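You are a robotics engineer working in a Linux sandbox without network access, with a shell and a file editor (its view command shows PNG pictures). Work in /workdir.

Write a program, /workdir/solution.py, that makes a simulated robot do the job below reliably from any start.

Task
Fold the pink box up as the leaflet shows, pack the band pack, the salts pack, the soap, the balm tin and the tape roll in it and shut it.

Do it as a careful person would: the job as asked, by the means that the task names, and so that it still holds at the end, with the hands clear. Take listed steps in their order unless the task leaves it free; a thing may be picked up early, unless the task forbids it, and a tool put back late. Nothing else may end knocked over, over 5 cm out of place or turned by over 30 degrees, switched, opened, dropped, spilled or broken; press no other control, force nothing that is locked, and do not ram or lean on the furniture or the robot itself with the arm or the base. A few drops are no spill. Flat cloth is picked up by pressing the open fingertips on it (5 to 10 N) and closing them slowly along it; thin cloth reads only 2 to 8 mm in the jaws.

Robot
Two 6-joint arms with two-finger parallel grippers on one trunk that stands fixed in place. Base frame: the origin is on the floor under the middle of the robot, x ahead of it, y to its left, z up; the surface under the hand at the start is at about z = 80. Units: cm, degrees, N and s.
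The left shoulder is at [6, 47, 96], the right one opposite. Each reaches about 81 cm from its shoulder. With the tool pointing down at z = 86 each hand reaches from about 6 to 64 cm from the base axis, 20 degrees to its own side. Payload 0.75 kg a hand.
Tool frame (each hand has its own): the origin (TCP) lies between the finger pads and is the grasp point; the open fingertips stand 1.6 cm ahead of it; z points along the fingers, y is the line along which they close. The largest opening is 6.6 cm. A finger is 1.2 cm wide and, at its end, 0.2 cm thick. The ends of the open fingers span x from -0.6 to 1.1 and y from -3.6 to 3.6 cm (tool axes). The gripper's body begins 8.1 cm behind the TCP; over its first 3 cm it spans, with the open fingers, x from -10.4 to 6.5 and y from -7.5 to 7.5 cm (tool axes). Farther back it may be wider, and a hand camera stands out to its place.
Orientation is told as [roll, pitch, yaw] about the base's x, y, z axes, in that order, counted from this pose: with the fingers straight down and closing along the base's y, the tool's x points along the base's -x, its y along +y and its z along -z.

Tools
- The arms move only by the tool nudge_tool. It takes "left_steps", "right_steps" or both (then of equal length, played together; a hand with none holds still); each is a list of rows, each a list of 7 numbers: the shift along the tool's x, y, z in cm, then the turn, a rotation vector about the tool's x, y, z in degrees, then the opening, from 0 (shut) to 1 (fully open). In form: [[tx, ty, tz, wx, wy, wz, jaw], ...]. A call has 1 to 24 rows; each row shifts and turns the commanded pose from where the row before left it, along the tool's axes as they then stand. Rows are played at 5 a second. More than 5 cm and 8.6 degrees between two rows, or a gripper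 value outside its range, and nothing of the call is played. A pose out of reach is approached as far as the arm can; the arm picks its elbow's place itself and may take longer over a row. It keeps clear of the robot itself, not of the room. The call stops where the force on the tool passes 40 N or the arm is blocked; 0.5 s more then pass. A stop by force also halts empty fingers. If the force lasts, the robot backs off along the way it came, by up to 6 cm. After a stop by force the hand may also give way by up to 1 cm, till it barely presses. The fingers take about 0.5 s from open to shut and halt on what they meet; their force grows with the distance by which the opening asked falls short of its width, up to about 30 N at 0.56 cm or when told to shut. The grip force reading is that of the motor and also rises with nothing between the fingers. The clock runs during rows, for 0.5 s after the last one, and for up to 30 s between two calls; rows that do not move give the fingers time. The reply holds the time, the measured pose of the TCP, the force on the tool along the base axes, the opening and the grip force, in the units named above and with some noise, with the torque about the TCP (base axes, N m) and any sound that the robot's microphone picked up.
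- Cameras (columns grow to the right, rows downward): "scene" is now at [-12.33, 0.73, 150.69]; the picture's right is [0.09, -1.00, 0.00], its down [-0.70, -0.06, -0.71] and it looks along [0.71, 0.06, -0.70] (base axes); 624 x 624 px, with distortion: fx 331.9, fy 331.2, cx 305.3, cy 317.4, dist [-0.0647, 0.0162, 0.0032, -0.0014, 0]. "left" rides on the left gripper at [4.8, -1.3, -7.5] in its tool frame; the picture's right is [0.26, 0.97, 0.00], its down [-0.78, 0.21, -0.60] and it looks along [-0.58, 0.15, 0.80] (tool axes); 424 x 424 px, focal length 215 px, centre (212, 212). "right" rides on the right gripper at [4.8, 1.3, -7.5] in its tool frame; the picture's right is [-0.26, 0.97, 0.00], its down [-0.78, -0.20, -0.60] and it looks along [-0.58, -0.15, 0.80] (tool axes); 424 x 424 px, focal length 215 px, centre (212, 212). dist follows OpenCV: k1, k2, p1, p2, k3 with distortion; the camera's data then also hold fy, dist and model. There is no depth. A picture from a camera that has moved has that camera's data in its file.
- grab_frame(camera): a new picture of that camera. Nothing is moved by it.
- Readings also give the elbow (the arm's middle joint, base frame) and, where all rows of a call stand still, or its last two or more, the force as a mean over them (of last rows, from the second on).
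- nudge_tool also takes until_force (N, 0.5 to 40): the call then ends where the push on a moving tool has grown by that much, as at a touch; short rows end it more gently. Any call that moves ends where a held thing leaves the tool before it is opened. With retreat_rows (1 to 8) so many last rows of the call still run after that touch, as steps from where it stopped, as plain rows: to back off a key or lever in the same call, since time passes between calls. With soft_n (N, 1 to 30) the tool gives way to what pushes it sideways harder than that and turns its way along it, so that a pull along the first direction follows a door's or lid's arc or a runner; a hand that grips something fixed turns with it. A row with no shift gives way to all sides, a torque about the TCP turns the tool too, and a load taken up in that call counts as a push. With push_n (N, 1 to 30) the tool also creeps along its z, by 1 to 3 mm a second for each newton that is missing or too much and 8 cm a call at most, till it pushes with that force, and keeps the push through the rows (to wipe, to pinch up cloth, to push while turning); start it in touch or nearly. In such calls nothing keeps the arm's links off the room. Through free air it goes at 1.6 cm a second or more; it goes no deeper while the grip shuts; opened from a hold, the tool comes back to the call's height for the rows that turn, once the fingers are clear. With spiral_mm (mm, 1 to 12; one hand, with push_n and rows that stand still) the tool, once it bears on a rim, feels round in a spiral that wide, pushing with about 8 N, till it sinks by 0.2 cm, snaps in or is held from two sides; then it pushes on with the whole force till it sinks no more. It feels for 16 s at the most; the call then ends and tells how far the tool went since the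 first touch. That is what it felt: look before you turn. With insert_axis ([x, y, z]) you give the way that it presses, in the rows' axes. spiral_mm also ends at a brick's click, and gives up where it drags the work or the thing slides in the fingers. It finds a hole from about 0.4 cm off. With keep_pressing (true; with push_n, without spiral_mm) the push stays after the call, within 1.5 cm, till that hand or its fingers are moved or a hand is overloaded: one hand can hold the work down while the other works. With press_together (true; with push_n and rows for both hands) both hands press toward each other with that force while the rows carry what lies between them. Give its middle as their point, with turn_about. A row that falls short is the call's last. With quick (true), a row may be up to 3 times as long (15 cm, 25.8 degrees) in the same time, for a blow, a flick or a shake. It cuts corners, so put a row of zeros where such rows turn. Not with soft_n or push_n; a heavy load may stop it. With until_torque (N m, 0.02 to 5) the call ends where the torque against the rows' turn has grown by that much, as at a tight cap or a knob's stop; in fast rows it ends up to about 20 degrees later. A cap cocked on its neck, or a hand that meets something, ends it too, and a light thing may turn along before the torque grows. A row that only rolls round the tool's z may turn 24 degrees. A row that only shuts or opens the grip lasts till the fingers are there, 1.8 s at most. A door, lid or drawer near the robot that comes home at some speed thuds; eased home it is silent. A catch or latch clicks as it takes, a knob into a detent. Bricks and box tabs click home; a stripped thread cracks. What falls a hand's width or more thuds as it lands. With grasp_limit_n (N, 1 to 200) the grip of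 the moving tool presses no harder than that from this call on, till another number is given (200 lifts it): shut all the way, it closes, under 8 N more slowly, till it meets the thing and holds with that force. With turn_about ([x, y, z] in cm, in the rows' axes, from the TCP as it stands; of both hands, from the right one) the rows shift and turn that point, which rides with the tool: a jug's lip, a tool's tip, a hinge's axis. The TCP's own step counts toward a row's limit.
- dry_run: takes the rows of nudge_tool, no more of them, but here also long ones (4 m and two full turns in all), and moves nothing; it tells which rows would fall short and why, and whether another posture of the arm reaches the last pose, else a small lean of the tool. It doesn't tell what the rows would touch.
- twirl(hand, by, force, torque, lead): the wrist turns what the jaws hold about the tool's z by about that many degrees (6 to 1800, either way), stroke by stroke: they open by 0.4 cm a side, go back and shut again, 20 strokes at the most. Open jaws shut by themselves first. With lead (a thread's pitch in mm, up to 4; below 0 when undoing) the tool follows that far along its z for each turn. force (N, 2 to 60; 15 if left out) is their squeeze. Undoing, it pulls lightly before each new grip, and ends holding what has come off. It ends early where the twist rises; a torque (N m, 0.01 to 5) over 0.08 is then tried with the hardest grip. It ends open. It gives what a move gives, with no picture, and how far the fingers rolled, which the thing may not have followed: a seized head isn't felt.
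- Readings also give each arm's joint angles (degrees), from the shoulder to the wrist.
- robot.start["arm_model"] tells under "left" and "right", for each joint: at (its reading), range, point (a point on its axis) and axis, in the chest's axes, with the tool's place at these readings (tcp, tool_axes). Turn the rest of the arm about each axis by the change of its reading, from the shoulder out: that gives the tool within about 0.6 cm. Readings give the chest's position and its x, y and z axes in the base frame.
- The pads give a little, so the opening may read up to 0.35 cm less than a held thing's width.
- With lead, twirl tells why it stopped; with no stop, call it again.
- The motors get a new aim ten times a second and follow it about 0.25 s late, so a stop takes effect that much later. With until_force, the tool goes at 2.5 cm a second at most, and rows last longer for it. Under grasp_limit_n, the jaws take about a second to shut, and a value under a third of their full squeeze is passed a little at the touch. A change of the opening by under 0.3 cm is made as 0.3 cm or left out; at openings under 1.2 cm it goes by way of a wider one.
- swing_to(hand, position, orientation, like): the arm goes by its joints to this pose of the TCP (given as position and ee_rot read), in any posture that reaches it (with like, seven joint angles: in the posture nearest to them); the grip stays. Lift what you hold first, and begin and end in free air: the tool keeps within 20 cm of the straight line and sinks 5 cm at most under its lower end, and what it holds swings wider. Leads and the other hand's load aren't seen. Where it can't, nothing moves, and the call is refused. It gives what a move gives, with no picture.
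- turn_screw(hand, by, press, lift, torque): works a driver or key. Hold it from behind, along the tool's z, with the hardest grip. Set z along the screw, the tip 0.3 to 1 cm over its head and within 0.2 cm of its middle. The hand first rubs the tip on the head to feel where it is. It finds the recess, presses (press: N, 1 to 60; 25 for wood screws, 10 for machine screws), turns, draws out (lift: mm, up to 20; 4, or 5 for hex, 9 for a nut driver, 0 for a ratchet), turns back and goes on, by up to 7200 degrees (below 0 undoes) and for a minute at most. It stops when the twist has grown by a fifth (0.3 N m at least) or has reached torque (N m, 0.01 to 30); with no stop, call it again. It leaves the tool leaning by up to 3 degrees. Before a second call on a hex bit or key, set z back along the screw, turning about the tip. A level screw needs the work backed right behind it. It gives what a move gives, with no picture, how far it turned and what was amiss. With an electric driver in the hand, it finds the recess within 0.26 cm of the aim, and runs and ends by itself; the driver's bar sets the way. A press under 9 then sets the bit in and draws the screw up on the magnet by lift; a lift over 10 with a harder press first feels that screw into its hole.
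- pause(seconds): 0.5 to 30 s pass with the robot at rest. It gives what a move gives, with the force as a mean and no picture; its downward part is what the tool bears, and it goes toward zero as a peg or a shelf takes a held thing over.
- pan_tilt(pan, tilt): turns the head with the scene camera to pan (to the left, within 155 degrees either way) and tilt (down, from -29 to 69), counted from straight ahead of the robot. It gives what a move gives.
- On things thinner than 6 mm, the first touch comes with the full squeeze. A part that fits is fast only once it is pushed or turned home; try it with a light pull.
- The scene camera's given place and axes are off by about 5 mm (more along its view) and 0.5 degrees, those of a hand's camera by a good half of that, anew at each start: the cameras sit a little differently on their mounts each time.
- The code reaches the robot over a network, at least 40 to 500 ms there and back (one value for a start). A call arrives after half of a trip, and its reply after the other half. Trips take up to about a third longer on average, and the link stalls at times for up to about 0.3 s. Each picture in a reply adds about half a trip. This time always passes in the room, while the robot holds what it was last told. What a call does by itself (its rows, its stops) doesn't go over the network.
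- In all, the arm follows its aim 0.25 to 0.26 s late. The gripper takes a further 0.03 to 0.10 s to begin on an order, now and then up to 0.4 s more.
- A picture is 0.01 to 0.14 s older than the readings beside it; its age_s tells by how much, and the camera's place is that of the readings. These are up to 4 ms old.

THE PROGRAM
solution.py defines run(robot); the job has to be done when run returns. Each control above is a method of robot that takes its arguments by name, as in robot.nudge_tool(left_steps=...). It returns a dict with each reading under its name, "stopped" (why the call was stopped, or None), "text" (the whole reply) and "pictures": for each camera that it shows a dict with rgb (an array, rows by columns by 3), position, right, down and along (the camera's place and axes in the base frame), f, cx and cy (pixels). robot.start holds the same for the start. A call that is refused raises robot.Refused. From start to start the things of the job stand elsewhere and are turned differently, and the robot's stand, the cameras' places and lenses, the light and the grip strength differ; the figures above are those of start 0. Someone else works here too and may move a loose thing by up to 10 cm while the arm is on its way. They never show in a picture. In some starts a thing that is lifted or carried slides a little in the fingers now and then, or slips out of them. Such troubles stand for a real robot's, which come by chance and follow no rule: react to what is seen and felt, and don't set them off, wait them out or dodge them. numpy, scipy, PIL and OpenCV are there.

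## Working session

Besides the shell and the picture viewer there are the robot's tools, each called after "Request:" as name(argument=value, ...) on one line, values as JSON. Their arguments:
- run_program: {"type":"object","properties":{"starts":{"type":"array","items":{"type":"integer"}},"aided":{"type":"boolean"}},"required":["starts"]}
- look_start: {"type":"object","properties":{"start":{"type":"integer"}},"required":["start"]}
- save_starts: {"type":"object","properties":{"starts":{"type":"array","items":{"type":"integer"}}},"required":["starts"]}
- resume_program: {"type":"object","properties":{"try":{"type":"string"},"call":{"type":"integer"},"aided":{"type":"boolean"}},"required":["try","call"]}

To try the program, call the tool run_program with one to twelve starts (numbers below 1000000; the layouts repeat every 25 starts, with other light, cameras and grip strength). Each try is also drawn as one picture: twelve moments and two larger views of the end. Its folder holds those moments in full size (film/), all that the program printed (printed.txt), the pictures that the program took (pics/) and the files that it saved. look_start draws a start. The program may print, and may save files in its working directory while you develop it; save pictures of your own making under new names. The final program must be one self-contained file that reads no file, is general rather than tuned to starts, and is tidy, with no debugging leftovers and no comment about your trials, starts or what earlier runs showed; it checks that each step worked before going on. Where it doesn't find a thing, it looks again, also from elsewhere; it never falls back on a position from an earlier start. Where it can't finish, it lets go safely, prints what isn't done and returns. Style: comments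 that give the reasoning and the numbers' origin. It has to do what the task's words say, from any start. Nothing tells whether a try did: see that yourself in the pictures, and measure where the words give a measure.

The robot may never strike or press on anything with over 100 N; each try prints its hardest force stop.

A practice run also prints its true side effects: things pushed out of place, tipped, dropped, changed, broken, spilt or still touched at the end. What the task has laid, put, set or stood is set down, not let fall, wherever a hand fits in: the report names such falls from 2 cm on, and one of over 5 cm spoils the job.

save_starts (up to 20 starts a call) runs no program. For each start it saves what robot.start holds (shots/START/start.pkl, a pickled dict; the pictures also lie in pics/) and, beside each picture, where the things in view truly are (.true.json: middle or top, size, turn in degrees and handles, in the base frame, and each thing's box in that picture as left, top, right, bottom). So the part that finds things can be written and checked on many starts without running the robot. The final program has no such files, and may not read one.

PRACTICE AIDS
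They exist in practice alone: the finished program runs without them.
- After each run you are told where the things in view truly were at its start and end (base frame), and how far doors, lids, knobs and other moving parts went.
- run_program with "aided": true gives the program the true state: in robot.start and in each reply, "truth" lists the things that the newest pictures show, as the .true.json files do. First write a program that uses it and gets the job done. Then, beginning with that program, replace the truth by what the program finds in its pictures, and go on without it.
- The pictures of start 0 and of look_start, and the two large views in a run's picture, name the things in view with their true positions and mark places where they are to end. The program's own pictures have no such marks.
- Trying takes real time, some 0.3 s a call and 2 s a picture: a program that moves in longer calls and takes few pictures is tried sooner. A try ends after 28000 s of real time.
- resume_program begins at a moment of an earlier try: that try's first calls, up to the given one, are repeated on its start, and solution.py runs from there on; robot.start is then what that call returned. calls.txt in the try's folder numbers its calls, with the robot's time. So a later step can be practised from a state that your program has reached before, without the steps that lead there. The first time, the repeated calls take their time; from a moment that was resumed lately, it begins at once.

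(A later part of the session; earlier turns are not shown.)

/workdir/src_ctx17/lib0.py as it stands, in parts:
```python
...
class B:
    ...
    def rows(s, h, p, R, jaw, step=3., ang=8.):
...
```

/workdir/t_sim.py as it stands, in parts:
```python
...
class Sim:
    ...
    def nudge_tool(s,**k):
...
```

```bash
cd /workdir && cat src/40_moves.py; cat src/x20.py; cat src/60_run.py
```

```text
# ---------------------------------------------------------------- ways to fold a crease

def sin(degrees):
    return math.sin(math.radians(degrees))


def cos(degrees):
    return math.cos(math.radians(degrees))


def heading(degrees):
    return vec(cos(degrees), sin(degrees))


def bearing(v):
    return math.degrees(math.atan2(v[1], v[0]))


def ramp(a, b, rows):
    """From one pose to another in so many rows."""
    return [a.toward(b, (i + 1) / rows) for i in range(rows)]


class Section:
    """Hand poses in an upright plane: u runs from the origin along out, v up from the bench.

    The fingers close in that plane. side (+1 or -1) says on which side of it the hand's
    camera is, and lean tips the hand out of it, about the line between the fingertips.
    """

    def __init__(self, origin, out, side=1, lean=0.0):
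        self.origin, self.out = vec(*origin[:2], TABLE), unit(out * vec(1, 1, 0))
        self.axis = np.cross(self.out, Z)
        x = side * self.axis
        self.R = turn(self.out, lean) @ np.array([x, np.cross(-Z, x), -Z]).T

    def pose(self, u, v, tilt, gap, press=0.0, squeeze=0.0):
        """The inner fingertip is at (u, v); a positive tilt lifts the outer one."""
        T = turn(self.axis, tilt)
        tip = self.origin + u * self.out + v * Z + gap / 2 * (T @ self.out)
        return Pose(tip, T @ self.R, gap, press, squeeze)

    def pinning(self, inset, tilt, gap, press, squeeze=0.0):
        """The inner fingertip bears on the card at inset from the crease."""
        return self.pose(-inset, tip_height(tilt), tilt, gap, press, squeeze)


def tip_height(tilt):
    """Of a fingertip's inner corner on the card: tips are 0.2 cm thick, and touch 0.1 cm early."""
    return CARD + 0.1 + 0.2 * sin(max(tilt, 0))


def stroke_path(length, inset, start, end, tilt, steepest, sliding=False):
    """Fold angle, tilt and opening of the hand, step by step, from start to end.

    The inner fingertip holds the card down and the outer finger has the panel's edge.
    While the panel is within 45 degrees of the closing line, the pad's friction (about
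    0.85) locks the edge on the finger, and only tilting the hand carries it up. After
    that the edge slides, and closing the jaws does the rest. Past the steepest tilt
    the gripper's body would near the bench, so a flat panel takes several strokes.
    """
    def edge(angle):
        return vec(inset, CARD / 2 - tip_height(tilt)) + length * heading(angle)

    depth = edge(start) @ heading(tilt + 90)        # of the edge, up the finger
    steps = []
    for angle in np.append(np.arange(start, end - 3, 7.0), end):
        e = edge(angle)
        if not sliding:
            tilt = bearing(e) - math.degrees(math.asin(depth / np.linalg.norm(e)))
            sliding = angle - tilt > 45
            if tilt > steepest:
                break
        if sliding:
            # The edge stays a centimetre up the finger: a push low on the panel would shove the box.
            tilt = max(tilt, min(bearing(e) - 14, angle - 46, 45.0))
        if angle - tilt <= 90:
            gap = e @ heading(tilt) + CARD / 2 * sin(angle - tilt)
        elif e @ heading(tilt) > 0.1:
            # The fingertip has taken over from the finger's face and pushes on the panel.
            gap = (e @ heading(angle - 90) + CARD / 2) / sin(angle - tilt)
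        else:
            break                                   # the edge has met the inner finger
        steps.append((angle, tilt, gap, sliding))
    return steps


def spring_back(angle):
    """Where a crease comes to rest after being bent so far; it keeps more if held."""
    return max(0.0, 0.55 * (angle - 13))


def front_profile(wall, inner, reach):
    """Points of the front wall's outer face in its section: (u, v) of the wall's top, of
    the inner wall's top, and of the inner wall at reach from its top.

    wall and inner are the directions of the two walls; the strip between them halves the turn.
    """
    top = vec(0, CARD / 2) + WALL * heading(wall)
    strip = (wall + inner) / 2
    knee = top + (TOP_Y - INNER_Y) * heading(strip)
    return [point + CARD / 2 * heading(normal - 90) for point, normal in (
        (top, wall), (knee, strip), (knee + reach * heading(inner), inner))]


class LidPoses:
    """Hand poses at the lid, given the angles of the back wall, the lid and the tuck flap."""

    def __init__(self, box):
        self.box, self.section = box, Section(box.at(-3, BACK_Y), box.R @ Y, -1)

    @staticmethod
    def corner(back, lid):
        """The crease between the lid and its flap."""
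        return vec(0, CARD / 2) + WALL * heading(back) + (FLAP_Y - LID_Y) * heading(back + lid)

    def holding(self, back, lid, lean, tip=0.0):
        """The jaws have the near wing, 3.8 cm from the lid's crease, where it is just deep enough.

        The wing may swivel between the pads: the hand leans forward by lean, whatever the lid
        does. tip is how far the box is tipped over its front edge.
        """
        box, axis = self.box, self.box.R @ X
        pose = Section(box.at(-LID_X, LID_Y + 3.8), -axis).pose(-0.1, 1.0, box.angle["wing-"] - 90, 0)
        for y, z, degrees in ((LID_Y + 3.8, 2.1, lean - tip - back - lid), (LID_Y, CARD / 2, lid),
                              (BACK_Y, CARD / 2, back), (FRONT_Y, 0, tip)):
            pose = pose.turned(box.at(0, y, z), axis, degrees)
        return pose

    def pushing(self, back, lid, tilt, gap=OPEN, inset=3.35, off=0.0, press=0.0):
        """The outer fingertip is on the lid's outer face, at inset from the flap's crease."""
        outer = (self.corner(back, lid) - inset * heading(back + lid)
                 + (CARD / 2 + off) * heading(back + lid - 90))
        return self.section.pose(*(outer - gap * heading(tilt)), tilt, gap, press)

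    def tucking(self, lid, flap, on_lid, on_flap):
        """The fingertips pinch the lid and the flap, each so far from the crease between them."""
        chord = (-on_lid * heading(90 + lid) + CARD / 2 * heading(lid)
                 - on_flap * heading(90 + lid + flap) - CARD / 2 * heading(lid + flap))
        return self.pushing(90, lid, bearing(chord), np.linalg.norm(chord), on_lid)


STEPS = ['side-', 'side+', 'ears+', 'ears-', 'inner', 'front', 'roll', 'be+', 'wing+', 'flap', 'be-', 'wing-', 'packed', 'shut']
def script(J):
    first = 0
    if J.robot.start['time_s'] > 1: first = STEPS.index(J.load()) + 1
    else:
        J.find_box(); J.home = J.box.p[:2].copy()
    for label, step in list(zip(STEPS, J.steps(*J.home)))[first:STEPS.index(TO) + 1]:
        if not J.persist(*step):
            print('FAILED', label); J.snap(); return
        J.save(label)
    J.snap(); print('DONE')


def run(robot):
    job = Job(robot)
    undone = ["fold, pack and shut the box"]
    try:
        job.find_box()
        steps = job.steps(*job.box.p[:2])
        undone = [what for what, _, _ in steps]
        for step in steps:
            if not job.persist(*step):
                break
            undone.pop(0)
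    except (Trouble, robot.Refused) as trouble:
        print("Giving up: %s." % trouble)
    print("Not done: %s." % "; ".join(undone) if undone else "The box is folded, packed and shut.")
```

```bash
cd /workdir && sed -n 380,425p runs/118_start534/calls.txt | tr '\n' ';'; cat > probe.py <<'EOF'
import numpy as np, cv2
def show(robot, r, tag='', pics=True):
    ims = []; t = {}
    for c in ('scene', 'left', 'right') if pics else ('scene',):
        g = robot.grab_frame(camera=c); t.update({d['name']: d for d in g['truth']}); p = g['pictures'][c]; im = p['rgb'][..., ::-1]
        if c == 'scene':
            d = np.array([42, 14, 83.]) - p['position']; u = [int(312 + p['f'] * (d @ p[k]) / (d @ p['along'])) for k in ('right', 'down')]
            im = im[u[1] - 70:u[1] + 70, u[0] - 70:u[0] + 70]
        ims.append(cv2.resize(im, (520, 520), interpolation=cv2.INTER_CUBIC))
    a = 'left'
    print(tag, r[a + '_position'], r[a + '_ee_rot'], 'F', r[a + '_force'], 'w', r[a + '_grip_width'], 'gf', r[a + '_finger_force'], [(t['pink box'][k]) for k in ('centre', 'yaw', 'tilt')] if 'pink box' in t else '', {k[9:]: d['now'] for k, d in t.items() if 'now' in d and any(w in k for w in ('front', 'top', 'inner', 'side'))}, 'CLICK' * ('click' in r['text'].split('truth')[0]), r['stopped'] or '')
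    return np.hstack(ims)
def run(robot):
    cv2.imwrite('probe.png', show(robot, robot.start))
    print(' ' * 2500)
EOF
cp probe.py solution.py
```

```text
380 693.2 s nudge_tool;381 695.4 s nudge_tool;382 696.2 s nudge_tool;383 697.0 s nudge_tool;384 698.3 s nudge_tool;385 700.9 s nudge_tool;386 701.9 s nudge_tool;387 704.7 s nudge_tool;388 706.2 s nudge_tool;389 707.5 s nudge_tool;390 709.0 s nudge_tool;391 711.1 s nudge_tool;392 713.2 s nudge_tool;393 716.3 s pause;394 719.3 s pause;395 722.4 s pause;396 725.5 s pause;397 727.7 s nudge_tool;398 729.3 s nudge_tool;399 732.4 s pause;400 735.2 s nudge_tool;401 736.8 s nudge_tool;402 739.8 s pause;403 742.9 s pause;404 746.0 s pause;405 749.1 s pause;406 752.3 s nudge_tool;407 753.9 s nudge_tool;408 757.0 s pause;409 760.5 s nudge_tool;410 762.6 s nudge_tool;411 765.8 s nudge_tool;412 766.9 s nudge_tool;413 768.4 s nudge_tool;414 769.7 s nudge_tool;415 771.1 s nudge_tool;416 772.5 s nudge_tool;417 773.7 s nudge_tool;418 779.6 s nudge_tool;419 781.8 s nudge_tool;420 781.9 s grab_frame;421 782.8 s nudge_tool;422 783.6 s nudge_tool;423 784.8 s nudge_tool;424 786.6 s nudge_tool;425 787.4 s nudge_tool;
```

Request:
resume_program(try="118_start534", call=399, aided=true)

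```text
start 534: the program ran to its end; ended at 733 s after 3 calls; force stops 0; side effects: kit box is still touched; kit box front is still touched; kit box roll is still touched; kit box inner is still touched; kit box does not stay where it was left; picture: runs/122_start534/film.png
truly, at the start (base frame, cm): pink box middle [45.3, 28.3, 80.1], turned 7.0 degrees; band pack middle [29.6, 2.0, 81.5], turned 2.0 degrees; pink box inside top [45.3, 28.5, 80.3], turned 7.0 degrees; salts pack middle [29.3, -5.4, 81.6], turned -5.0 degrees; soap middle [29.3, -12.7, 81.3], turned 1.0 degrees; balm tin middle [39.4, -1.7, 81.3], turned -1.0 degrees; tape roll middle [39.2, -10.2, 81.6], turned -1.0 degrees; dark goods tray middle [34.1, -5.6, 80.5], turned -1.0 degrees; clear key middle [53.1, -8.5, 85.9], slid to -0.0 (shut 0.0, open 0.2); start key middle [53.1, -4.5, 85.9], slid to -0.0 (shut 0.0, open 0.2); add key middle [53.1, -0.5, 85.9], slid to -0.0 (shut 0.0, open 0.2); pink box back wall middle [44.1, 38.8, 80.1], turned to -0.0 degrees (shut 90.0, open 0.0); hold timer middle [52.5, -4.5, 82.9], turned -90.0 degrees; strap ring middle [49.7, -14.5, 80.2], turned 0.0 degrees; pink box left back ear middle [30.6, 37.2, 80.1], turned to 0.0 degrees (shut 90.0, open 0.0); pink box left side middle [31.8, 26.7, 80.1], turned to 0.0 degrees (shut 90.0, open 0.0)
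truly, at the end (base frame, cm): pink box middle [39.3, 21.7, 82.0], turned 2.0 degrees; band pack middle [29.6, 2.0, 81.5], turned 2.0 degrees; pink box inside top [39.3, 21.9, 82.1], turned 2.0 degrees; salts pack middle [29.3, -5.4, 81.6], turned -5.0 degrees; soap middle [29.3, -12.7, 81.3], turned 1.0 degrees; tape roll middle [39.2, -10.2, 81.6], turned -1.0 degrees; pink box right side middle [50.4, 21.5, 84.4], turned to 91.0 degrees (shut 90.0, open 0.0); pink box front wall middle [39.5, 13.2, 82.5], turned to 89.2 degrees (shut 90.0, open 0.0); pink box inner wall middle [39.5, 14.4, 84.0], turned to 137.7 degrees (shut 90.0, open 0.0); pink box wall top middle [39.5, 12.6, 85.3], turned to 5.7 degrees (shut 90.0, open 0.0); pink box left side middle [28.2, 20.9, 84.4], turned to 90.3 degrees (shut 90.0, open 0.0); pink box right back ear middle [47.5, 29.9, 86.2], turned to 71.4 degrees (shut 90.0, open 0.0); dark goods tray middle [34.1, -5.6, 80.5], turned -1.0 degrees; pink box back wall middle [38.9, 32.1, 84.3], turned to -1.5 degrees (shut 90.0, open 0.0); hold timer middle [52.5, -4.5, 82.9], turned -90.0 degrees; pink box left back ear middle [30.5, 29.3, 86.2], turned to 73.6 degrees (shut 90.0, open 0.0)
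truly, parts that move: clear key slides from 0 (shut) to 2 (open) mm: -0 at the start, -0 to -0 on the way, -0 at the end; start key slides from 0 (shut) to 2 (open) mm: -0 at the start, -0 to -0 on the way, -0 at the end; add key slides from 0 (shut) to 2 (open) mm: -0 at the start, -0 to -0 on the way, -0 at the end; pink box back wall turns from 90 (shut) to 0 (open) degrees: -0 at the start, -1.5 to 0.9 on the way, -1.5 at the end; pink box left back ear turns from 90 (shut) to 0 (open) degrees: 0 at the start, 0 to 73.6 on the way, 73.6 at the end; pink box left side turns from 90 (shut) to 0 (open) degrees: 0 at the start, 0 to 90.3 on the way, 90.3 at the end; pink box right side turns from 90 (shut) to 0 (open) degrees: 91.1 at the start, 91 to 91.1 on the way, 91 at the end; pink box inner wall turns from 90 (shut) to 0 (open) degrees: 119.3 at the start, 119.3 to 137.8 on the way, 137.7 at the end
```

```bash
cd /workdir && cat runs/122_start534/printed.txt | head -3; ls runs/122_start534 runs/122_start534/film
```

```text
 [47.69, 15.37, 82.39] [4.3, 1.4, 4.4] F [-12.7, 11.1, 4.7] w 3.15 gf 27.6 [[39.3, 21.7, 82.0], 2.0, 13] {'right side': 91.0, 'front wall': 89.2, 'inner wall': 137.7, 'wall top': 5.7, 'left side': 90.3}  
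                                                                                                                                                                                                                                                                                                                                                                                                                                                                                                                                                                                                                                                                                                                                                                                                                                                                                                                                                                                                                                                                                                                                                                                                                                                                                                                                                                                                                                                                                                                                                                                                                                                                                                                                                                                                                                                                                                                                                                                                                                                                                                                                                                                                                                                                                                                                                                                                                                                                                                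                                                                                                    
runs/122_start534:
calls.txt
film
film.png
pics
printed.txt
probe.png
solution.py

runs/122_start534/film:
00_711s.png
01_711s.png
02_711s.png
03_732s.png
04_732s.png
05_732s.png
06_732s.png
07_732s.png
08_732s.png
09_733s.png
10_733s.png
11_733s.png
```

View /workdir/runs/122_start534/probe.png

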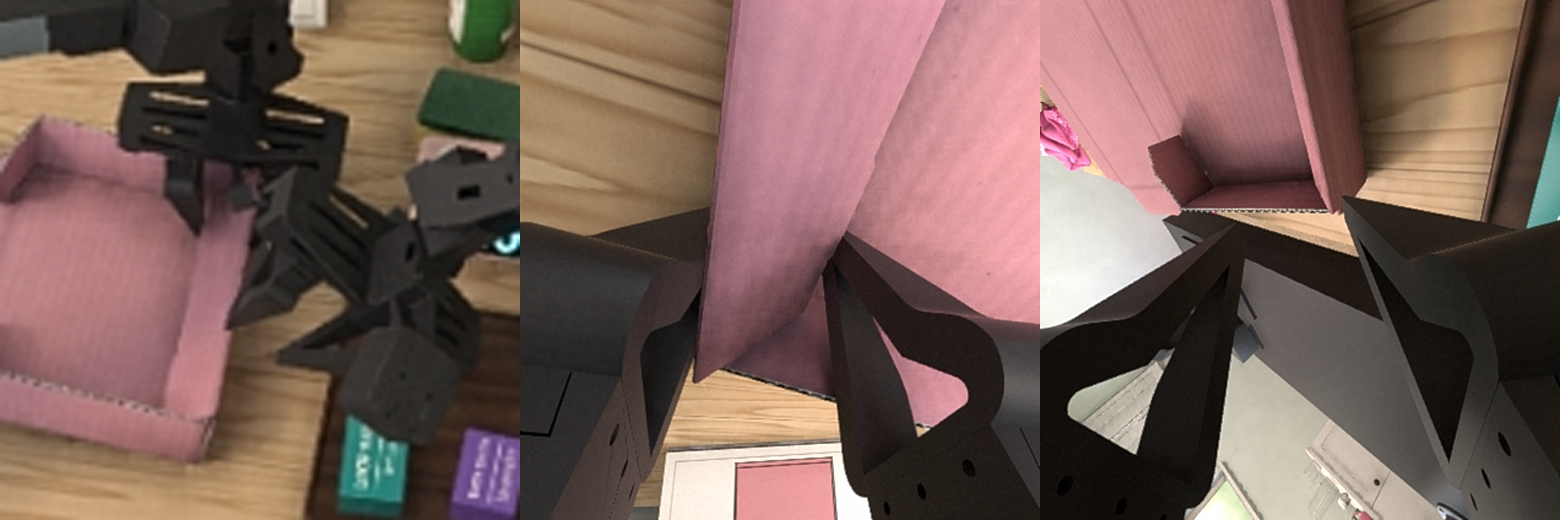

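```bash
cd /workdir && cat > raw.py <<'EOF'
import numpy as np, cv2
from scipy.spatial.transform import Rotation as Ro
DOWN = np.diag([-1., 1, -1]); IMS = []
def show(robot, r, tag='', pics=False):
    ims = []; t = {}
    for c in ('scene', 'left', 'right') if pics else ('scene', 'left'):
        g = robot.grab_frame(camera=c); t.update({d['name']: d for d in g['truth']}); p = g['pictures'][c]; im = p['rgb'][..., ::-1]
        if c == 'scene':
            d = np.array([42, 14, 83.]) - p['position']; u = [int(312 + p['f'] * (d @ p[k]) / (d @ p['along'])) for k in ('right', 'down')]
            im = im[u[1] - 70:u[1] + 70, u[0] - 70:u[0] + 70]
        ims.append(cv2.resize(im, (480, 480), interpolation=cv2.INTER_CUBIC))
    a = 'left'
    print(tag, r[a + '_position'][1:], r[a + '_ee_rot'][0], 'F', r[a + '_force'][1:], 'w', r[a + '_grip_width'], 'gf', r[a + '_finger_force'], [t['pink box']['centre'][1:], t['pink box']['tilt']] if 'pink box' in t else '', ' '.join('%s=%.0f' % (k[9:].replace(' wall', '').replace('wall ', ''), d['now']) for k, d in sorted(t.items()) if 'now' in d and any(w in k for w in ('front', 'top', 'inner'))), 'CLICK' * ('click' in r['text'].split('truth')[0]), r['stopped'] or '')
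    if pics: IMS.append(np.hstack(ims)); cv2.imwrite('probe.png', np.vstack(IMS))
    return r
def go(robot, r, shift=(0, 0, 0), roll=0, gaps=None, n=3, rest=3, arm='left', **k):
    """shift of the point between the fingertips (base axes), roll about base x there"""
    R = Ro.from_euler('xyz', r[arm + '_ee_rot'], degrees=True).as_matrix() @ DOWN; rows = []
    for g in np.linspace(*gaps, n + 1)[1:]:
        R1 = Ro.from_euler('x', roll / n, degrees=True).as_matrix() @ R
        d = np.array(shift) / n - (R1 - R) @ [0, 0, 1.6]
        rows.append([*map(float, R.T @ d), *map(float, Ro.from_matrix(R.T @ R1).as_rotvec(degrees=True)), float(g / 6.6)]); R = R1
    return robot.nudge_tool(**{arm + '_steps': rows + [[0.] * 6 + rows[-1][6:]] * rest}, **k)
def run(robot):
    try: exp(robot, robot.start)
    finally: print(' ' * 2500)
EOF
cat raw.py > solution.py; cat >> solution.py <<'EOF'
def exp(robot, r):
    show(robot, r, 'start', True)
    r = show(robot, go(robot, r, (0, -0.5, 0), 0, (2.3, 0.3), 3, 4), 'squeeze')
    for i in range(3): r = show(robot, robot.pause(seconds=2.5), 'wait', i == 2)
EOF
```

```text
(no output)
```

Request:
resume_program(try="118_start534", call=390, aided=true)

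```text
start 534: the program ran to its end; ended at 722 s after 16 calls; force stops 0; side effects: kit box is still touched; kit box front is still touched; kit box inner is still touched; picture: runs/123_start534/film.png
truly, at the start (base frame, cm): pink box middle [45.3, 28.3, 80.1], turned 7.0 degrees; band pack middle [29.6, 2.0, 81.5], turned 2.0 degrees; pink box inside top [45.3, 28.5, 80.3], turned 7.0 degrees; salts pack middle [29.3, -5.4, 81.6], turned -5.0 degrees; soap middle [29.3, -12.7, 81.3], turned 1.0 degrees; balm tin middle [39.4, -1.7, 81.3], turned -1.0 degrees; tape roll middle [39.2, -10.2, 81.6], turned -1.0 degrees; dark goods tray middle [34.1, -5.6, 80.5], turned -1.0 degrees; clear key middle [53.1, -8.5, 85.9], slid to -0.0 (shut 0.0, open 0.2); start key middle [53.1, -4.5, 85.9], slid to -0.0 (shut 0.0, open 0.2); add key middle [53.1, -0.5, 85.9], slid to -0.0 (shut 0.0, open 0.2); pink box back wall middle [44.1, 38.8, 80.1], turned to -0.0 degrees (shut 90.0, open 0.0); hold timer middle [52.5, -4.5, 82.9], turned -90.0 degrees; strap ring middle [49.7, -14.5, 80.2], turned 0.0 degrees; pink box left back ear middle [30.6, 37.2, 80.1], turned to 0.0 degrees (shut 90.0, open 0.0); pink box left side middle [31.8, 26.7, 80.1], turned to 0.0 degrees (shut 90.0, open 0.0)
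truly, at the end (base frame, cm): pink box middle [39.2, 23.0, 80.1], turned -1.0 degrees; band pack middle [29.6, 2.0, 81.5], turned 2.0 degrees; pink box inside top [39.2, 23.2, 80.3], turned -1.0 degrees; salts pack middle [29.3, -5.4, 81.6], turned -5.0 degrees; soap middle [29.3, -12.7, 81.3], turned 1.0 degrees; tape roll middle [39.2, -10.2, 81.6], turned -1.0 degrees; pink box front wall middle [39.1, 14.9, 82.6], turned to 89.9 degrees (shut 90.0, open 0.0); pink box inner wall middle [39.2, 15.5, 82.8], turned to 100.2 degrees (shut 90.0, open 0.0); pink box right side middle [50.3, 22.9, 82.6], turned to 91.1 degrees (shut 90.0, open 0.0); pink box wall top middle [39.1, 15.2, 85.1], turned to 80.2 degrees (shut 90.0, open 0.0); pink box right back ear middle [47.8, 31.6, 82.5], turned to 71.4 degrees (shut 90.0, open 0.0); pink box left side middle [28.1, 23.1, 82.6], turned to 90.4 degrees (shut 90.0, open 0.0); dark goods tray middle [34.1, -5.6, 80.5], turned -1.0 degrees; pink box back wall middle [39.3, 33.6, 80.1], turned to -0.0 degrees (shut 90.0, open 0.0); hold timer middle [52.5, -4.5, 82.9], turned -90.0 degrees; pink box left back ear middle [30.8, 31.7, 82.6], turned to 73.6 degrees (shut 90.0, open 0.0)
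truly, parts that move: clear key slides from 0 (shut) to 2 (open) mm: -0 at the start, -0 to -0 on the way, -0 at the end; start key slides from 0 (shut) to 2 (open) mm: -0 at the start, -0 to -0 on the way, -0 at the end; add key slides from 0 (shut) to 2 (open) mm: -0 at the start, -0 to -0 on the way, -0 at the end; pink box back wall turns from 90 (shut) to 0 (open) degrees: -0 at the start, -0 to -0 on the way, -0 at the end; pink box left back ear turns from 90 (shut) to 0 (open) degrees: 0 at the start, 0 to 73.6 on the way, 73.6 at the end; pink box left side turns from 90 (shut) to 0 (open) degrees: 0 at the start, 0 to 90.4 on the way, 90.4 at the end; pink box wall top turns from 90 (shut) to 0 (open) degrees: 98.8 at the start, 69.5 to 99.2 on the way, 80.2 at the end; pink box front wall turns from 90 (shut) to 0 (open) degrees: 90.5 at the start, 88.7 to 90.5 on the way, 89.9 at the end
```

```bash
cd /workdir && grep -v '^ *$' runs/123_start534/printed.txt
```

```text
start [16.06, 82.04] -3.1 F [5.3, 8.1] w 2.69 gf 19.5 [[22.7, 80.1], 0] front=89 inner=64 top=96  
squeeze [15.63, 81.96] -3.1 F [-1.7, 5.2] w 1.03 gf 17.0 [[23.0, 80.1], 0] front=90 inner=109 top=70  
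wait [15.61, 81.94] -3.1 F [-0.2, 7.4] w 0.92 gf 13.1 [[23.0, 80.1], 0] front=90 inner=100 top=80 CLICK 
wait [15.61, 81.94] -3.1 F [0.6, 6.6] w 0.9 gf 12.7 [[23.0, 80.1], 0] front=90 inner=100 top=80  
wait [15.61, 81.94] -3.1 F [0.5, 6.9] w 0.9 gf 12.6 [[23.0, 80.1], 0] front=90 inner=100 top=80  
```

```bash
cd /workdir && cat raw.py > solution.py; cat >> solution.py <<'EOF'
def exp(robot, r):
    r = show(robot, robot.pause(seconds=5), 'start')
    r = show(robot, go(robot, r, (0, 0.5, -0.7), 0, (3.3, 4.3), 2, 2), 'open')
    r = show(robot, go(robot, r, (0, 0.3, -0.5), 14, (4.3, 3.6), 4, 2), 'back', True)
    r = show(robot, go(robot, r, (0, -0.7, 0), 0, (3.0, 0.3), 3, 4), 'squeeze')
    for i in range(3): r = show(robot, robot.pause(seconds=2.5), 'wait', i == 2)
EOF
```

```text
(no output)
```

Request:
resume_program(try="118_start534", call=392, aided=true)

```text
start 534: the program ran to its end; ended at 735 s after 23 calls; force stops 0; side effects: kit box is still touched; kit box front is still touched; kit box inner is still touched; picture: runs/124_start534/film.png
truly, at the start (base frame, cm): pink box middle [45.3, 28.3, 80.1], turned 7.0 degrees; band pack middle [29.6, 2.0, 81.5], turned 2.0 degrees; pink box inside top [45.3, 28.5, 80.3], turned 7.0 degrees; salts pack middle [29.3, -5.4, 81.6], turned -5.0 degrees; soap middle [29.3, -12.7, 81.3], turned 1.0 degrees; balm tin middle [39.4, -1.7, 81.3], turned -1.0 degrees; tape roll middle [39.2, -10.2, 81.6], turned -1.0 degrees; dark goods tray middle [34.1, -5.6, 80.5], turned -1.0 degrees; clear key middle [53.1, -8.5, 85.9], slid to -0.0 (shut 0.0, open 0.2); start key middle [53.1, -4.5, 85.9], slid to -0.0 (shut 0.0, open 0.2); add key middle [53.1, -0.5, 85.9], slid to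 -0.0 (shut 0.0, open 0.2); pink box back wall middle [44.1, 38.8, 80.1], turned to -0.0 degrees (shut 90.0, open 0.0); hold timer middle [52.5, -4.5, 82.9], turned -90.0 degrees; strap ring middle [49.7, -14.5, 80.2], turned 0.0 degrees; pink box left back ear middle [30.6, 37.2, 80.1], turned to 0.0 degrees (shut 90.0, open 0.0); pink box left side middle [31.8, 26.7, 80.1], turned to 0.0 degrees (shut 90.0, open 0.0)
truly, at the end (base frame, cm): pink box middle [39.4, 20.5, 80.9], turned 1.0 degrees; band pack middle [29.6, 2.0, 81.5], turned 2.0 degrees; pink box inside top [39.4, 20.7, 81.1], turned 1.0 degrees; salts pack middle [29.3, -5.4, 81.6], turned -5.0 degrees; soap middle [29.3, -12.7, 81.3], turned 1.0 degrees; tape roll middle [39.2, -10.2, 81.6], turned -1.0 degrees; pink box right side middle [50.4, 20.7, 83.5], turned to 91.0 degrees (shut 90.0, open 0.0); pink box front wall middle [39.5, 12.1, 83.1], turned to 87.1 degrees (shut 90.0, open 0.0); pink box inner wall middle [39.5, 13.7, 84.4], turned to 120.9 degrees (shut 90.0, open 0.0); pink box wall top middle [39.5, 12.0, 85.9], turned to 22.6 degrees (shut 90.0, open 0.0); pink box left side middle [28.2, 20.1, 83.3], turned to 90.3 degrees (shut 90.0, open 0.0); pink box right back ear middle [47.6, 29.3, 83.7], turned to 71.4 degrees (shut 90.0, open 0.0); dark goods tray middle [34.1, -5.6, 80.5], turned -1.0 degrees; hold timer middle [52.5, -4.5, 82.9], turned -90.0 degrees; pink box back wall middle [39.1, 31.1, 81.2], turned to -2.0 degrees (shut 90.0, open 0.0); pink box left back ear middle [30.6, 28.8, 83.6], turned to 73.6 degrees (shut 90.0, open 0.0)
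truly, parts that move: clear key slides from 0 (shut) to 2 (open) mm: -0 at the start, -0 to -0 on the way, -0 at the end; start key slides from 0 (shut) to 2 (open) mm: -0 at the start, -0 to -0 on the way, -0 at the end; add key slides from 0 (shut) to 2 (open) mm: -0 at the start, -0 to -0 on the way, -0 at the end; pink box back wall turns from 90 (shut) to 0 (open) degrees: -0 at the start, -2 to 0.8 on the way, -2 at the end; pink box left back ear turns from 90 (shut) to 0 (open) degrees: 0 at the start, 0 to 73.6 on the way, 73.6 at the end; pink box left side turns from 90 (shut) to 0 (open) degrees: 0 at the start, 0 to 90.3 on the way, 90.3 at the end; pink box right side turns from 90 (shut) to 0 (open) degrees: 91.1 at the start, 91 to 91.1 on the way, 91 at the end; pink box inner wall turns from 90 (shut) to 0 (open) degrees: 119.3 at the start, 100.9 to 135.7 on the way, 120.9 at the end
```

```bash
cd /workdir && grep -v '^ *$' runs/124_start534/printed.txt
```

```text
start [15.01, 82.45] -13.9 F [7.0, 3.7] w 2.92 gf 26.9 [[21.4, 80.3], 1] front=90 inner=136 top=18  
open [14.83, 82.45] -14.7 F [-4.0, 13.9] w 4.3 gf 0.1 [[21.2, 80.1], 0] front=85 inner=101 top=42  
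back [14.96, 82.15] -1.3 F [4.0, 2.2] w 3.55 gf 1.7 [[20.9, 80.2], 0] front=85 inner=102 top=37  stopped in row 6 (left hand): the held thing left the tool; the commanded pose is now the measured one
squeeze [14.39, 82.64] -1.6 F [8.4, -0.5] w 3.19 gf 32.1 [[20.5, 80.9], 2] front=87 inner=120 top=23  
wait [14.39, 82.64] -1.6 F [9.5, -1.4] w 3.19 gf 31.8 [[20.5, 80.9], 2] front=87 inner=121 top=23  
wait [14.39, 82.64] -1.6 F [8.5, -0.3] w 3.19 gf 32.0 [[20.5, 80.9], 2] front=87 inner=121 top=23  
wait [14.39, 82.64] -1.6 F [8.9, -1.3] w 3.19 gf 31.6 [[20.5, 80.9], 2] front=87 inner=121 top=23  
```

```bash
cd /workdir && awk 'NR>=372 && NR<=500 {printf "%s:%s%.1f ", $1, substr($4,1,1), $2-p} {p=$2}' runs/118_start534/calls.txt; echo; grep -h -A7 "presqueezed" runs/11[0-9]_*/printed.txt | cut -c1-150 | head -40
```

```text
372:n0.8 373:n3.0 374:g0.1 375:n1.4 376:g0.1 377:n1.8 378:n1.4 379:n1.5 380:n1.8 381:n2.2 382:n0.8 383:n0.8 384:n1.3 385:n2.6 386:n1.0 387:n2.8 388:n1.5 389:n1.3 390:n1.5 391:n2.1 392:n2.1 393:p3.1 394:p3.0 395:p3.1 396:p3.1 397:n2.2 398:n1.6 399:p3.1 400:n2.8 401:n1.6 402:p3.0 403:p3.1 404:p3.1 405:p3.1 406:n3.2 407:n1.6 408:p3.1 409:n3.5 410:n2.1 411:n3.2 412:n1.1 413:n1.5 414:n1.3 415:n1.4 416:n1.4 417:n1.2 418:n5.9 419:n2.2 420:g0.1 421:n0.9 422:n0.8 423:n1.2 424:n1.8 425:n0.8 426:n0.7 427:n1.0 428:n1.0 429:n4.0 430:g0.1 431:g0.2 432:n1.6 433:n1.7 434:n1.4 435:n0.8 436:n1.3 437:n1.6 438:g0.1 439:g0.1 440:n4.6 441:g0.1 442:g0.2 443:n1.9 444:n1.2 445:n5.4 446:n2.6 447:g0.1 448:g0.2 449:n1.7 450:g0.1 451:g0.2 452:n1.5 453:n0.8 454:n0.9 455:n3.0 456:g0.0 457:n1.5 458:g0.0 459:n1.5 460:g0.0 461:n1.3 462:n1.2 463:g0.1 464:n1.6 465:n1.4 466:n1.4 467:n2.4 468:n2.2 469:n0.8 470:n1.1 471:n4.0 472:n1.6 473:n1.4 474:n1.3 475:n2.5 476:n1.6 477:n3.1 478:n1.7 479:n1.2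 480:n1.3 481:n1.4 482:n1.2 483:n1.3 484:n5.4 485:n2.2 486:g0.1 487:n1.2 488:n0.8 489:n1.2 490:n1.8 491:n0.8 492:n0.9 493:n1.0 494:n1.0 495:n2.6 496:g0.1 497:g0.1 498:n1.9 499:n1.2 500:n5.4 
   presqueezed err [-0.1 -0.2  0.4] w2.6/3.1 gf 18.9 F [ 3 -4 12] [40.3, 23.5] frontE-=90 inner=62 front=89 top=97
   tilted err [-0.2  0.2  0.2] w3.4/3.9 gf 16.6 F [12 -7  3] [40.0, 23.4] inner=61 front=90 top=96 frontE-=90
   squeezed 14 err [ 0.  -0.   0.5] w2.0/2.0 gf 17.9 F [-8  4  6] [40.1, 22.8] inner=102 front=91 top=70 frontE-=92
   squeezed 14 err [ 0.  -0.   0.5] w2.0/2.0 gf 17.9 F [-8  4  6] [40.1, 22.8] inner=102 front=91 top=70 frontE-=92
   squeezed 14 err [ 0.  -0.   0.5] w2.0/2.0 gf 17.9 F [-8  4  6] [40.1, 22.8] inner=102 front=91 top=70 frontE-=92
   squeezed 14 err [ 0.  -0.   0.5] w2.0/2.0 gf 17.9 F [-8  4  6] [40.1, 22.8] inner=102 front=91 top=70 frontE-=92
   SOUND 387 heard: click, click
   upright err [0.  0.1 0.2] w0.8/1.0 gf 31.3 F [-12   8   2] [40.0, 23.4] front=90 inner=101 frontE-=90
```

```bash
cd /workdir && cat raw.py > solution.py; cat >> solution.py <<'EOF'
def exp(robot, r):
    r = show(robot, r, 'start', True)
    r = show(robot, go(robot, r, (0, 0, -1.0), 0, (0.1, 0.1), 4, 4), 'down')
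    r = show(robot, go(robot, r, (0, 0, -0.7), 0, (0.1, 0.1), 4, 4), 'down', True)
EOF
```

```text
(no output)
```

Request:
resume_program(try="118_start534", call=477, aided=true)

```text
start 534: the program ran to its end; ended at 865 s after 10 calls; force stops 1, the hardest at 40 N; side effects: kit box front is still touched; kit box inner is still touched; picture: runs/125_start534/film.png
truly, at the start (base frame, cm): pink box middle [45.3, 28.3, 80.1], turned 7.0 degrees; band pack middle [29.6, 2.0, 81.5], turned 2.0 degrees; pink box inside top [45.3, 28.5, 80.3], turned 7.0 degrees; salts pack middle [29.3, -5.4, 81.6], turned -5.0 degrees; soap middle [29.3, -12.7, 81.3], turned 1.0 degrees; balm tin middle [39.4, -1.7, 81.3], turned -1.0 degrees; tape roll middle [39.2, -10.2, 81.6], turned -1.0 degrees; dark goods tray middle [34.1, -5.6, 80.5], turned -1.0 degrees; clear key middle [53.1, -8.5, 85.9], slid to -0.0 (shut 0.0, open 0.2); start key middle [53.1, -4.5, 85.9], slid to -0.0 (shut 0.0, open 0.2); add key middle [53.1, -0.5, 85.9], slid to -0.0 (shut 0.0, open 0.2); pink box back wall middle [44.1, 38.8, 80.1], turned to -0.0 degrees (shut 90.0, open 0.0); hold timer middle [52.5, -4.5, 82.9], turned -90.0 degrees; strap ring middle [49.7, -14.5, 80.2], turned 0.0 degrees; pink box left back ear middle [30.6, 37.2, 80.1], turned to 0.0 degrees (shut 90.0, open 0.0); pink box left side middle [31.8, 26.7, 80.1], turned to 0.0 degrees (shut 90.0, open 0.0)
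truly, at the end (base frame, cm): pink box middle [39.8, 22.9, 80.2], turned 1.0 degrees; band pack middle [29.6, 2.0, 81.5], turned 2.0 degrees; pink box inside top [39.8, 23.1, 80.3], turned 1.0 degrees; salts pack middle [29.3, -5.4, 81.6], turned -5.0 degrees; soap middle [29.3, -12.7, 81.3], turned 1.0 degrees; balm tin middle [39.4, -1.7, 81.3], turned -1.0 degrees; tape roll middle [39.2, -10.2, 81.6], turned -1.0 degrees; pink box front wall middle [39.9, 14.7, 82.6], turned to 90.0 degrees (shut 90.0, open 0.0); pink box inner wall middle [39.9, 15.4, 82.9], turned to 110.5 degrees (shut 90.0, open 0.0); pink box right side middle [51.0, 23.1, 82.6], turned to 88.3 degrees (shut 90.0, open 0.0); pink box wall top middle [39.9, 15.1, 85.2], turned to 69.6 degrees (shut 90.0, open 0.0); pink box left side middle [28.6, 22.7, 82.6], turned to 88.3 degrees (shut 90.0, open 0.0); pink box right back ear middle [48.3, 31.7, 82.7], turned to 71.2 degrees (shut 90.0, open 0.0); dark goods tray middle [34.1, -5.6, 80.5], turned -1.0 degrees; hold timer middle [52.5, -4.5, 82.9], turned -90.0 degrees; pink box back wall middle [39.6, 33.5, 80.2], turned to -0.0 degrees (shut 90.0, open 0.0)
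truly, parts that move: clear key slides from 0 (shut) to 2 (open) mm: -0 at the start, -0 to -0 on the way, -0 at the end; start key slides from 0 (shut) to 2 (open) mm: -0 at the start, -0 to -0 on the way, -0 at the end; add key slides from 0 (shut) to 2 (open) mm: -0 at the start, -0 to -0 on the way, -0 at the end; pink box back wall turns from 90 (shut) to 0 (open) degrees: -0 at the start, -2 to 0.1 on the way, -0 at the end; pink box left back ear turns from 90 (shut) to 0 (open) degrees: 0 at the start, 0 to 73.6 on the way, 73.4 at the end; pink box left side turns from 90 (shut) to 0 (open) degrees: 0 at the start, 0 to 90.3 on the way, 88.3 at the end; pink box right side turns from 90 (shut) to 0 (open) degrees: 91 at the start, 64.2 to 91 on the way, 88.3 at the end; pink box front wall turns from 90 (shut) to 0 (open) degrees: 89.2 at the start, 39.1 to 91.3 on the way, 90 at the end
```

```bash
cd /workdir && grep -v '^ *$' runs/125_start534/printed.txt
```

```text
start [15.8, 82.14] 0.3 F [9.0, 3.1] w 0.84 gf 30.6 [[23.1, 80.2], 0] front=90 inner=112 top=68  
down [15.77, 82.13] 0.3 F [8.2, 13.1] w 0.84 gf 31.5 [[23.0, 80.2], 0] front=90 inner=112 top=68  
down [15.64, 82.11] -0.2 F [5.4, 19.5] w 0.84 gf 31.5 [[22.9, 80.2], 0] front=90 inner=110 top=70  
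```

View /workdir/runs/125_start534/probe.png

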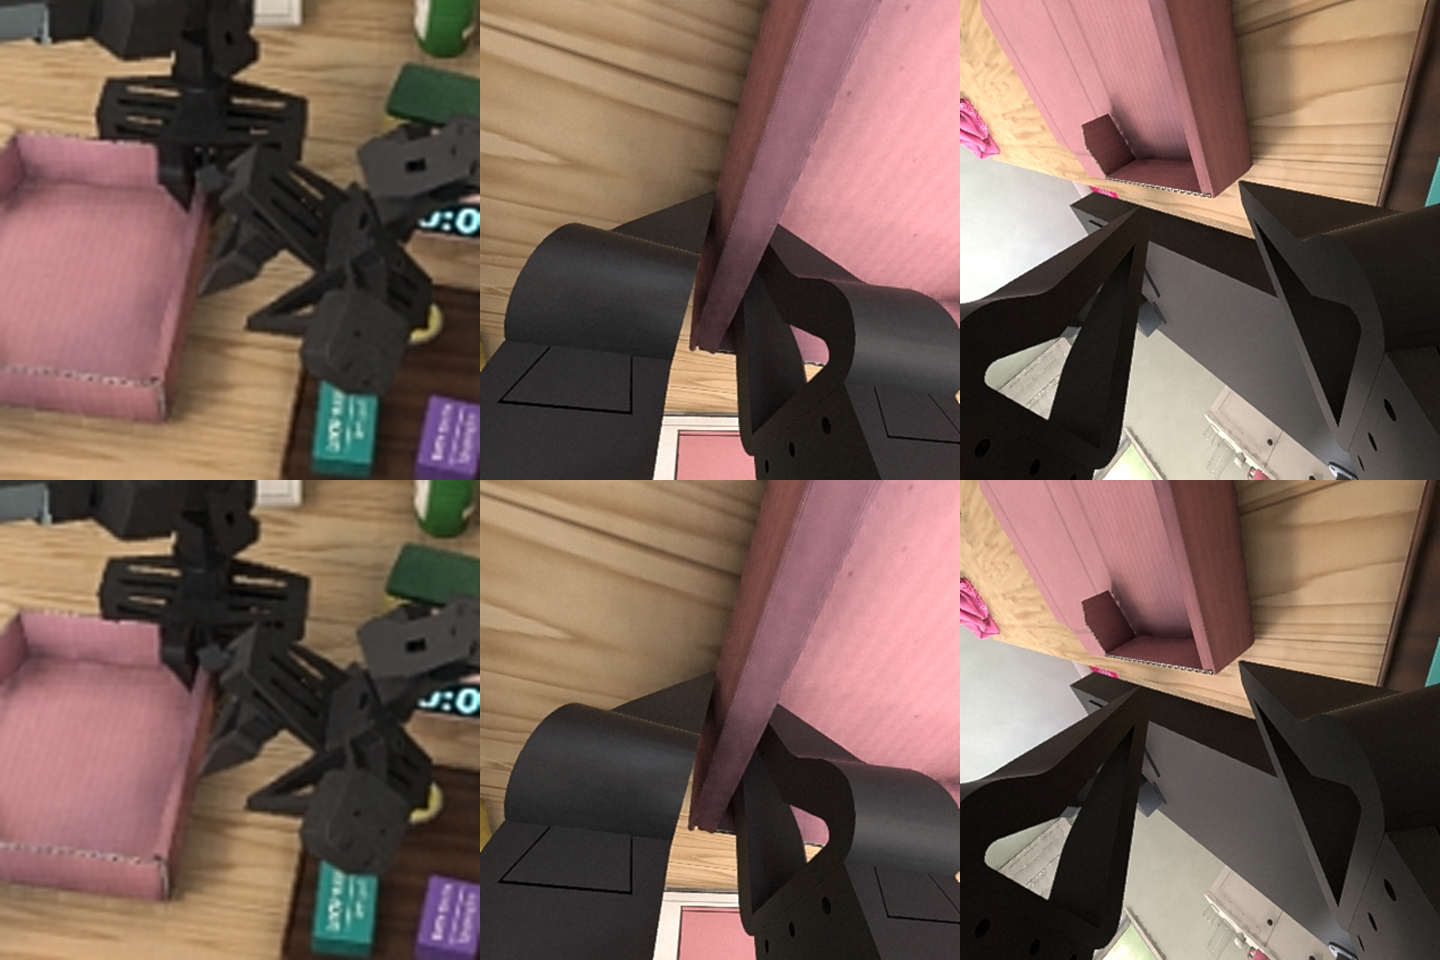

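```bash
cd /workdir && cat raw.py > solution.py; cat >> solution.py <<'EOF'
def exp(robot, r):
    P = lambda r: print('   R', r['right_position'], r['right_ee_rot'], r['right_force'])
    P(r)
    r = go(robot, r, (0, 7.3, -1.0), 0, (4.0, 4.0), 6, 2, 'right'); P(r)
    r = show(robot, go(robot, r, (0, 0, 0), 0, (0.75, 0.75), 1, 4, grasp_limit_n=8), 'eased', True)
    for i in range(4):
        r = show(robot, go(robot, r, (0, 0, -0.9), 0, (4.0, 4.0), 3, 4, 'right'), 'press', i == 3); P(r)
EOF
```

```text
(no output)
```

Request:
resume_program(try="118_start534", call=477, aided=true)

```text
start 534: the program ran to its end; ended at 873 s after 18 calls; force stops 0; side effects: kit box front is still touched; kit box inner is still touched; picture: runs/126_start534/film.png
truly, at the start (base frame, cm): pink box middle [45.3, 28.3, 80.1], turned 7.0 degrees; band pack middle [29.6, 2.0, 81.5], turned 2.0 degrees; pink box inside top [45.3, 28.5, 80.3], turned 7.0 degrees; salts pack middle [29.3, -5.4, 81.6], turned -5.0 degrees; soap middle [29.3, -12.7, 81.3], turned 1.0 degrees; balm tin middle [39.4, -1.7, 81.3], turned -1.0 degrees; tape roll middle [39.2, -10.2, 81.6], turned -1.0 degrees; dark goods tray middle [34.1, -5.6, 80.5], turned -1.0 degrees; clear key middle [53.1, -8.5, 85.9], slid to -0.0 (shut 0.0, open 0.2); start key middle [53.1, -4.5, 85.9], slid to -0.0 (shut 0.0, open 0.2); add key middle [53.1, -0.5, 85.9], slid to -0.0 (shut 0.0, open 0.2); pink box back wall middle [44.1, 38.8, 80.1], turned to -0.0 degrees (shut 90.0, open 0.0); hold timer middle [52.5, -4.5, 82.9], turned -90.0 degrees; strap ring middle [49.7, -14.5, 80.2], turned 0.0 degrees; pink box left back ear middle [30.6, 37.2, 80.1], turned to 0.0 degrees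 (shut 90.0, open 0.0); pink box left side middle [31.8, 26.7, 80.1], turned to 0.0 degrees (shut 90.0, open 0.0)
truly, at the end (base frame, cm): pink box middle [39.5, 23.1, 80.2], turned 1.0 degrees; band pack middle [29.6, 2.0, 81.5], turned 2.0 degrees; pink box inside top [39.5, 23.2, 80.3], turned 1.0 degrees; salts pack middle [29.3, -5.4, 81.6], turned -5.0 degrees; soap middle [29.3, -12.7, 81.3], turned 1.0 degrees; balm tin middle [39.4, -1.7, 81.3], turned -1.0 degrees; tape roll middle [39.2, -10.2, 81.6], turned -1.0 degrees; pink box front wall middle [39.7, 14.9, 82.6], turned to 90.1 degrees (shut 90.0, open 0.0); pink box inner wall middle [39.7, 15.5, 82.9], turned to 111.7 degrees (shut 90.0, open 0.0); pink box right side middle [50.7, 23.3, 82.6], turned to 88.3 degrees (shut 90.0, open 0.0); pink box wall top middle [39.7, 15.2, 85.2], turned to 68.3 degrees (shut 90.0, open 0.0); pink box left side middle [28.3, 22.9, 82.6], turned to 88.3 degrees (shut 90.0, open 0.0); pink box left back ear middle [30.8, 31.5, 82.7], turned to 73.3 degrees (shut 90.0, open 0.0); pink box right back ear middle [48.0, 31.9, 82.7], turned to 71.2 degrees (shut 90.0, open 0.0); pink box back wall middle [39.3, 33.7, 80.2], turned to -0.1 degrees (shut 90.0, open 0.0); hold timer middle [52.5, -4.5, 82.9], turned -90.0 degrees
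truly, parts that move: clear key slides from 0 (shut) to 2 (open) mm: -0 at the start, -0 to -0 on the way, -0 at the end; start key slides from 0 (shut) to 2 (open) mm: -0 at the start, -0 to -0 on the way, -0 at the end; add key slides from 0 (shut) to 2 (open) mm: -0 at the start, -0 to -0 on the way, -0 at the end; pink box back wall turns from 90 (shut) to 0 (open) degrees: -0 at the start, -0.3 to -0 on the way, -0.1 at the end; pink box left back ear turns from 90 (shut) to 0 (open) degrees: 0 at the start, 0 to 73.3 on the way, 73.3 at the end; pink box left side turns from 90 (shut) to 0 (open) degrees: 0 at the start, 0 to 88.3 on the way, 88.3 at the end; pink box front wall turns from 90 (shut) to 0 (open) degrees: 90.1 at the start, 90.1 to 90.1 on the way, 90.1 at the end; pink box inner wall turns from 90 (shut) to 0 (open) degrees: 112 at the start, 111.7 to 112 on the way, 111.7 at the end
```

```bash
cd /workdir && grep -v '^ *$' runs/126_start534/printed.txt
```

```text
   R [30.94, 9.91, 91.34] [-41.1, 1.1, -177.1] [6.7, 12.7, -3.0]
   R [31.3, 17.1, 92.88] [-42.7, 2.0, -177.3] [-8.6, -17.8, -1.2]
eased [15.8, 82.13] 0.4 F [2.9, 2.8] w 0.9 gf 6.3 [[23.1, 80.2], 0] front=90 inner=112 top=68  
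press [15.8, 82.13] 0.4 F [3.0, 3.2] w 0.9 gf 5.5 [[23.1, 80.2], 0] front=90 inner=112 top=68  
   R [31.34, 17.22, 92.29] [-42.8, 2.2, -177.3] [-0.2, 0.2, 3.9]
press [15.8, 82.13] 0.4 F [2.6, 3.7] w 0.9 gf 5.7 [[23.1, 80.2], 0] front=90 inner=112 top=68  
   R [31.3, 17.18, 91.36] [-42.7, 2.1, -177.3] [-1.8, -3.1, 3.2]
press [15.8, 82.13] 0.4 F [3.2, 3.4] w 0.9 gf 5.4 [[23.1, 80.2], 0] front=90 inner=112 top=68  
   R [31.25, 17.21, 90.38] [-42.7, 2.0, -177.3] [-1.1, -5.0, 2.3]
press [15.8, 82.13] 0.4 F [3.6, 3.5] w 0.9 gf 6.4 [[23.1, 80.2], 0] front=90 inner=112 top=68  
   R [31.27, 17.24, 89.78] [-42.9, 2.2, -177.3] [2.4, 2.6, 4.2]
```

View /workdir/runs/126_start534/probe.png

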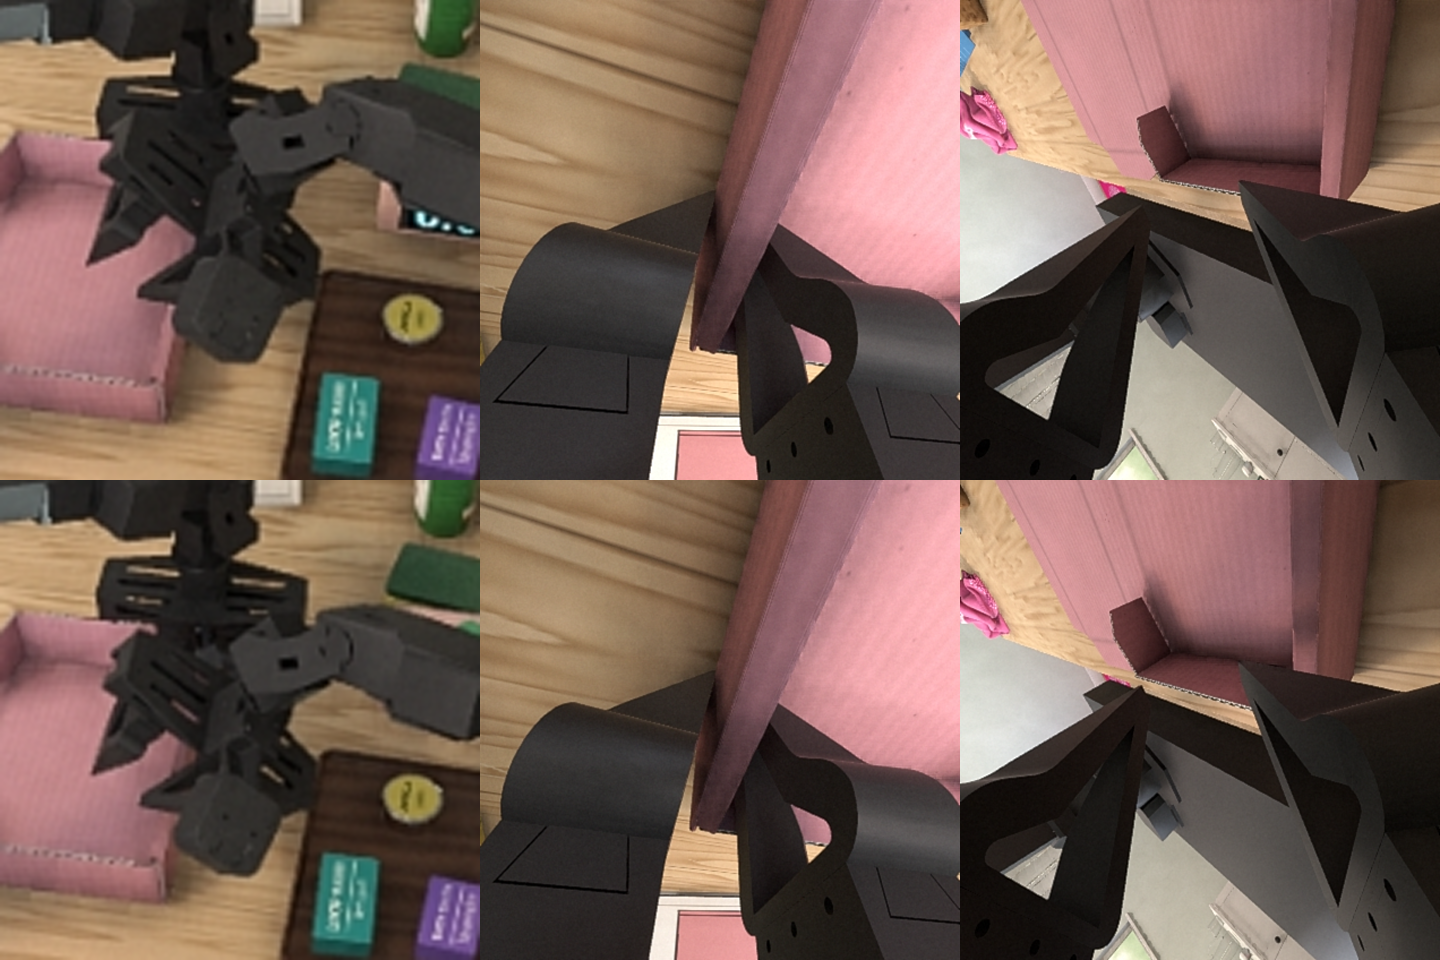

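```bash
cd /workdir && sed -i 's/(0, 7.3, -1.0)/(0, 5.8, -4.6)/; s/.eased., True/"eased"/' solution.py
```

```text
(no output)
```

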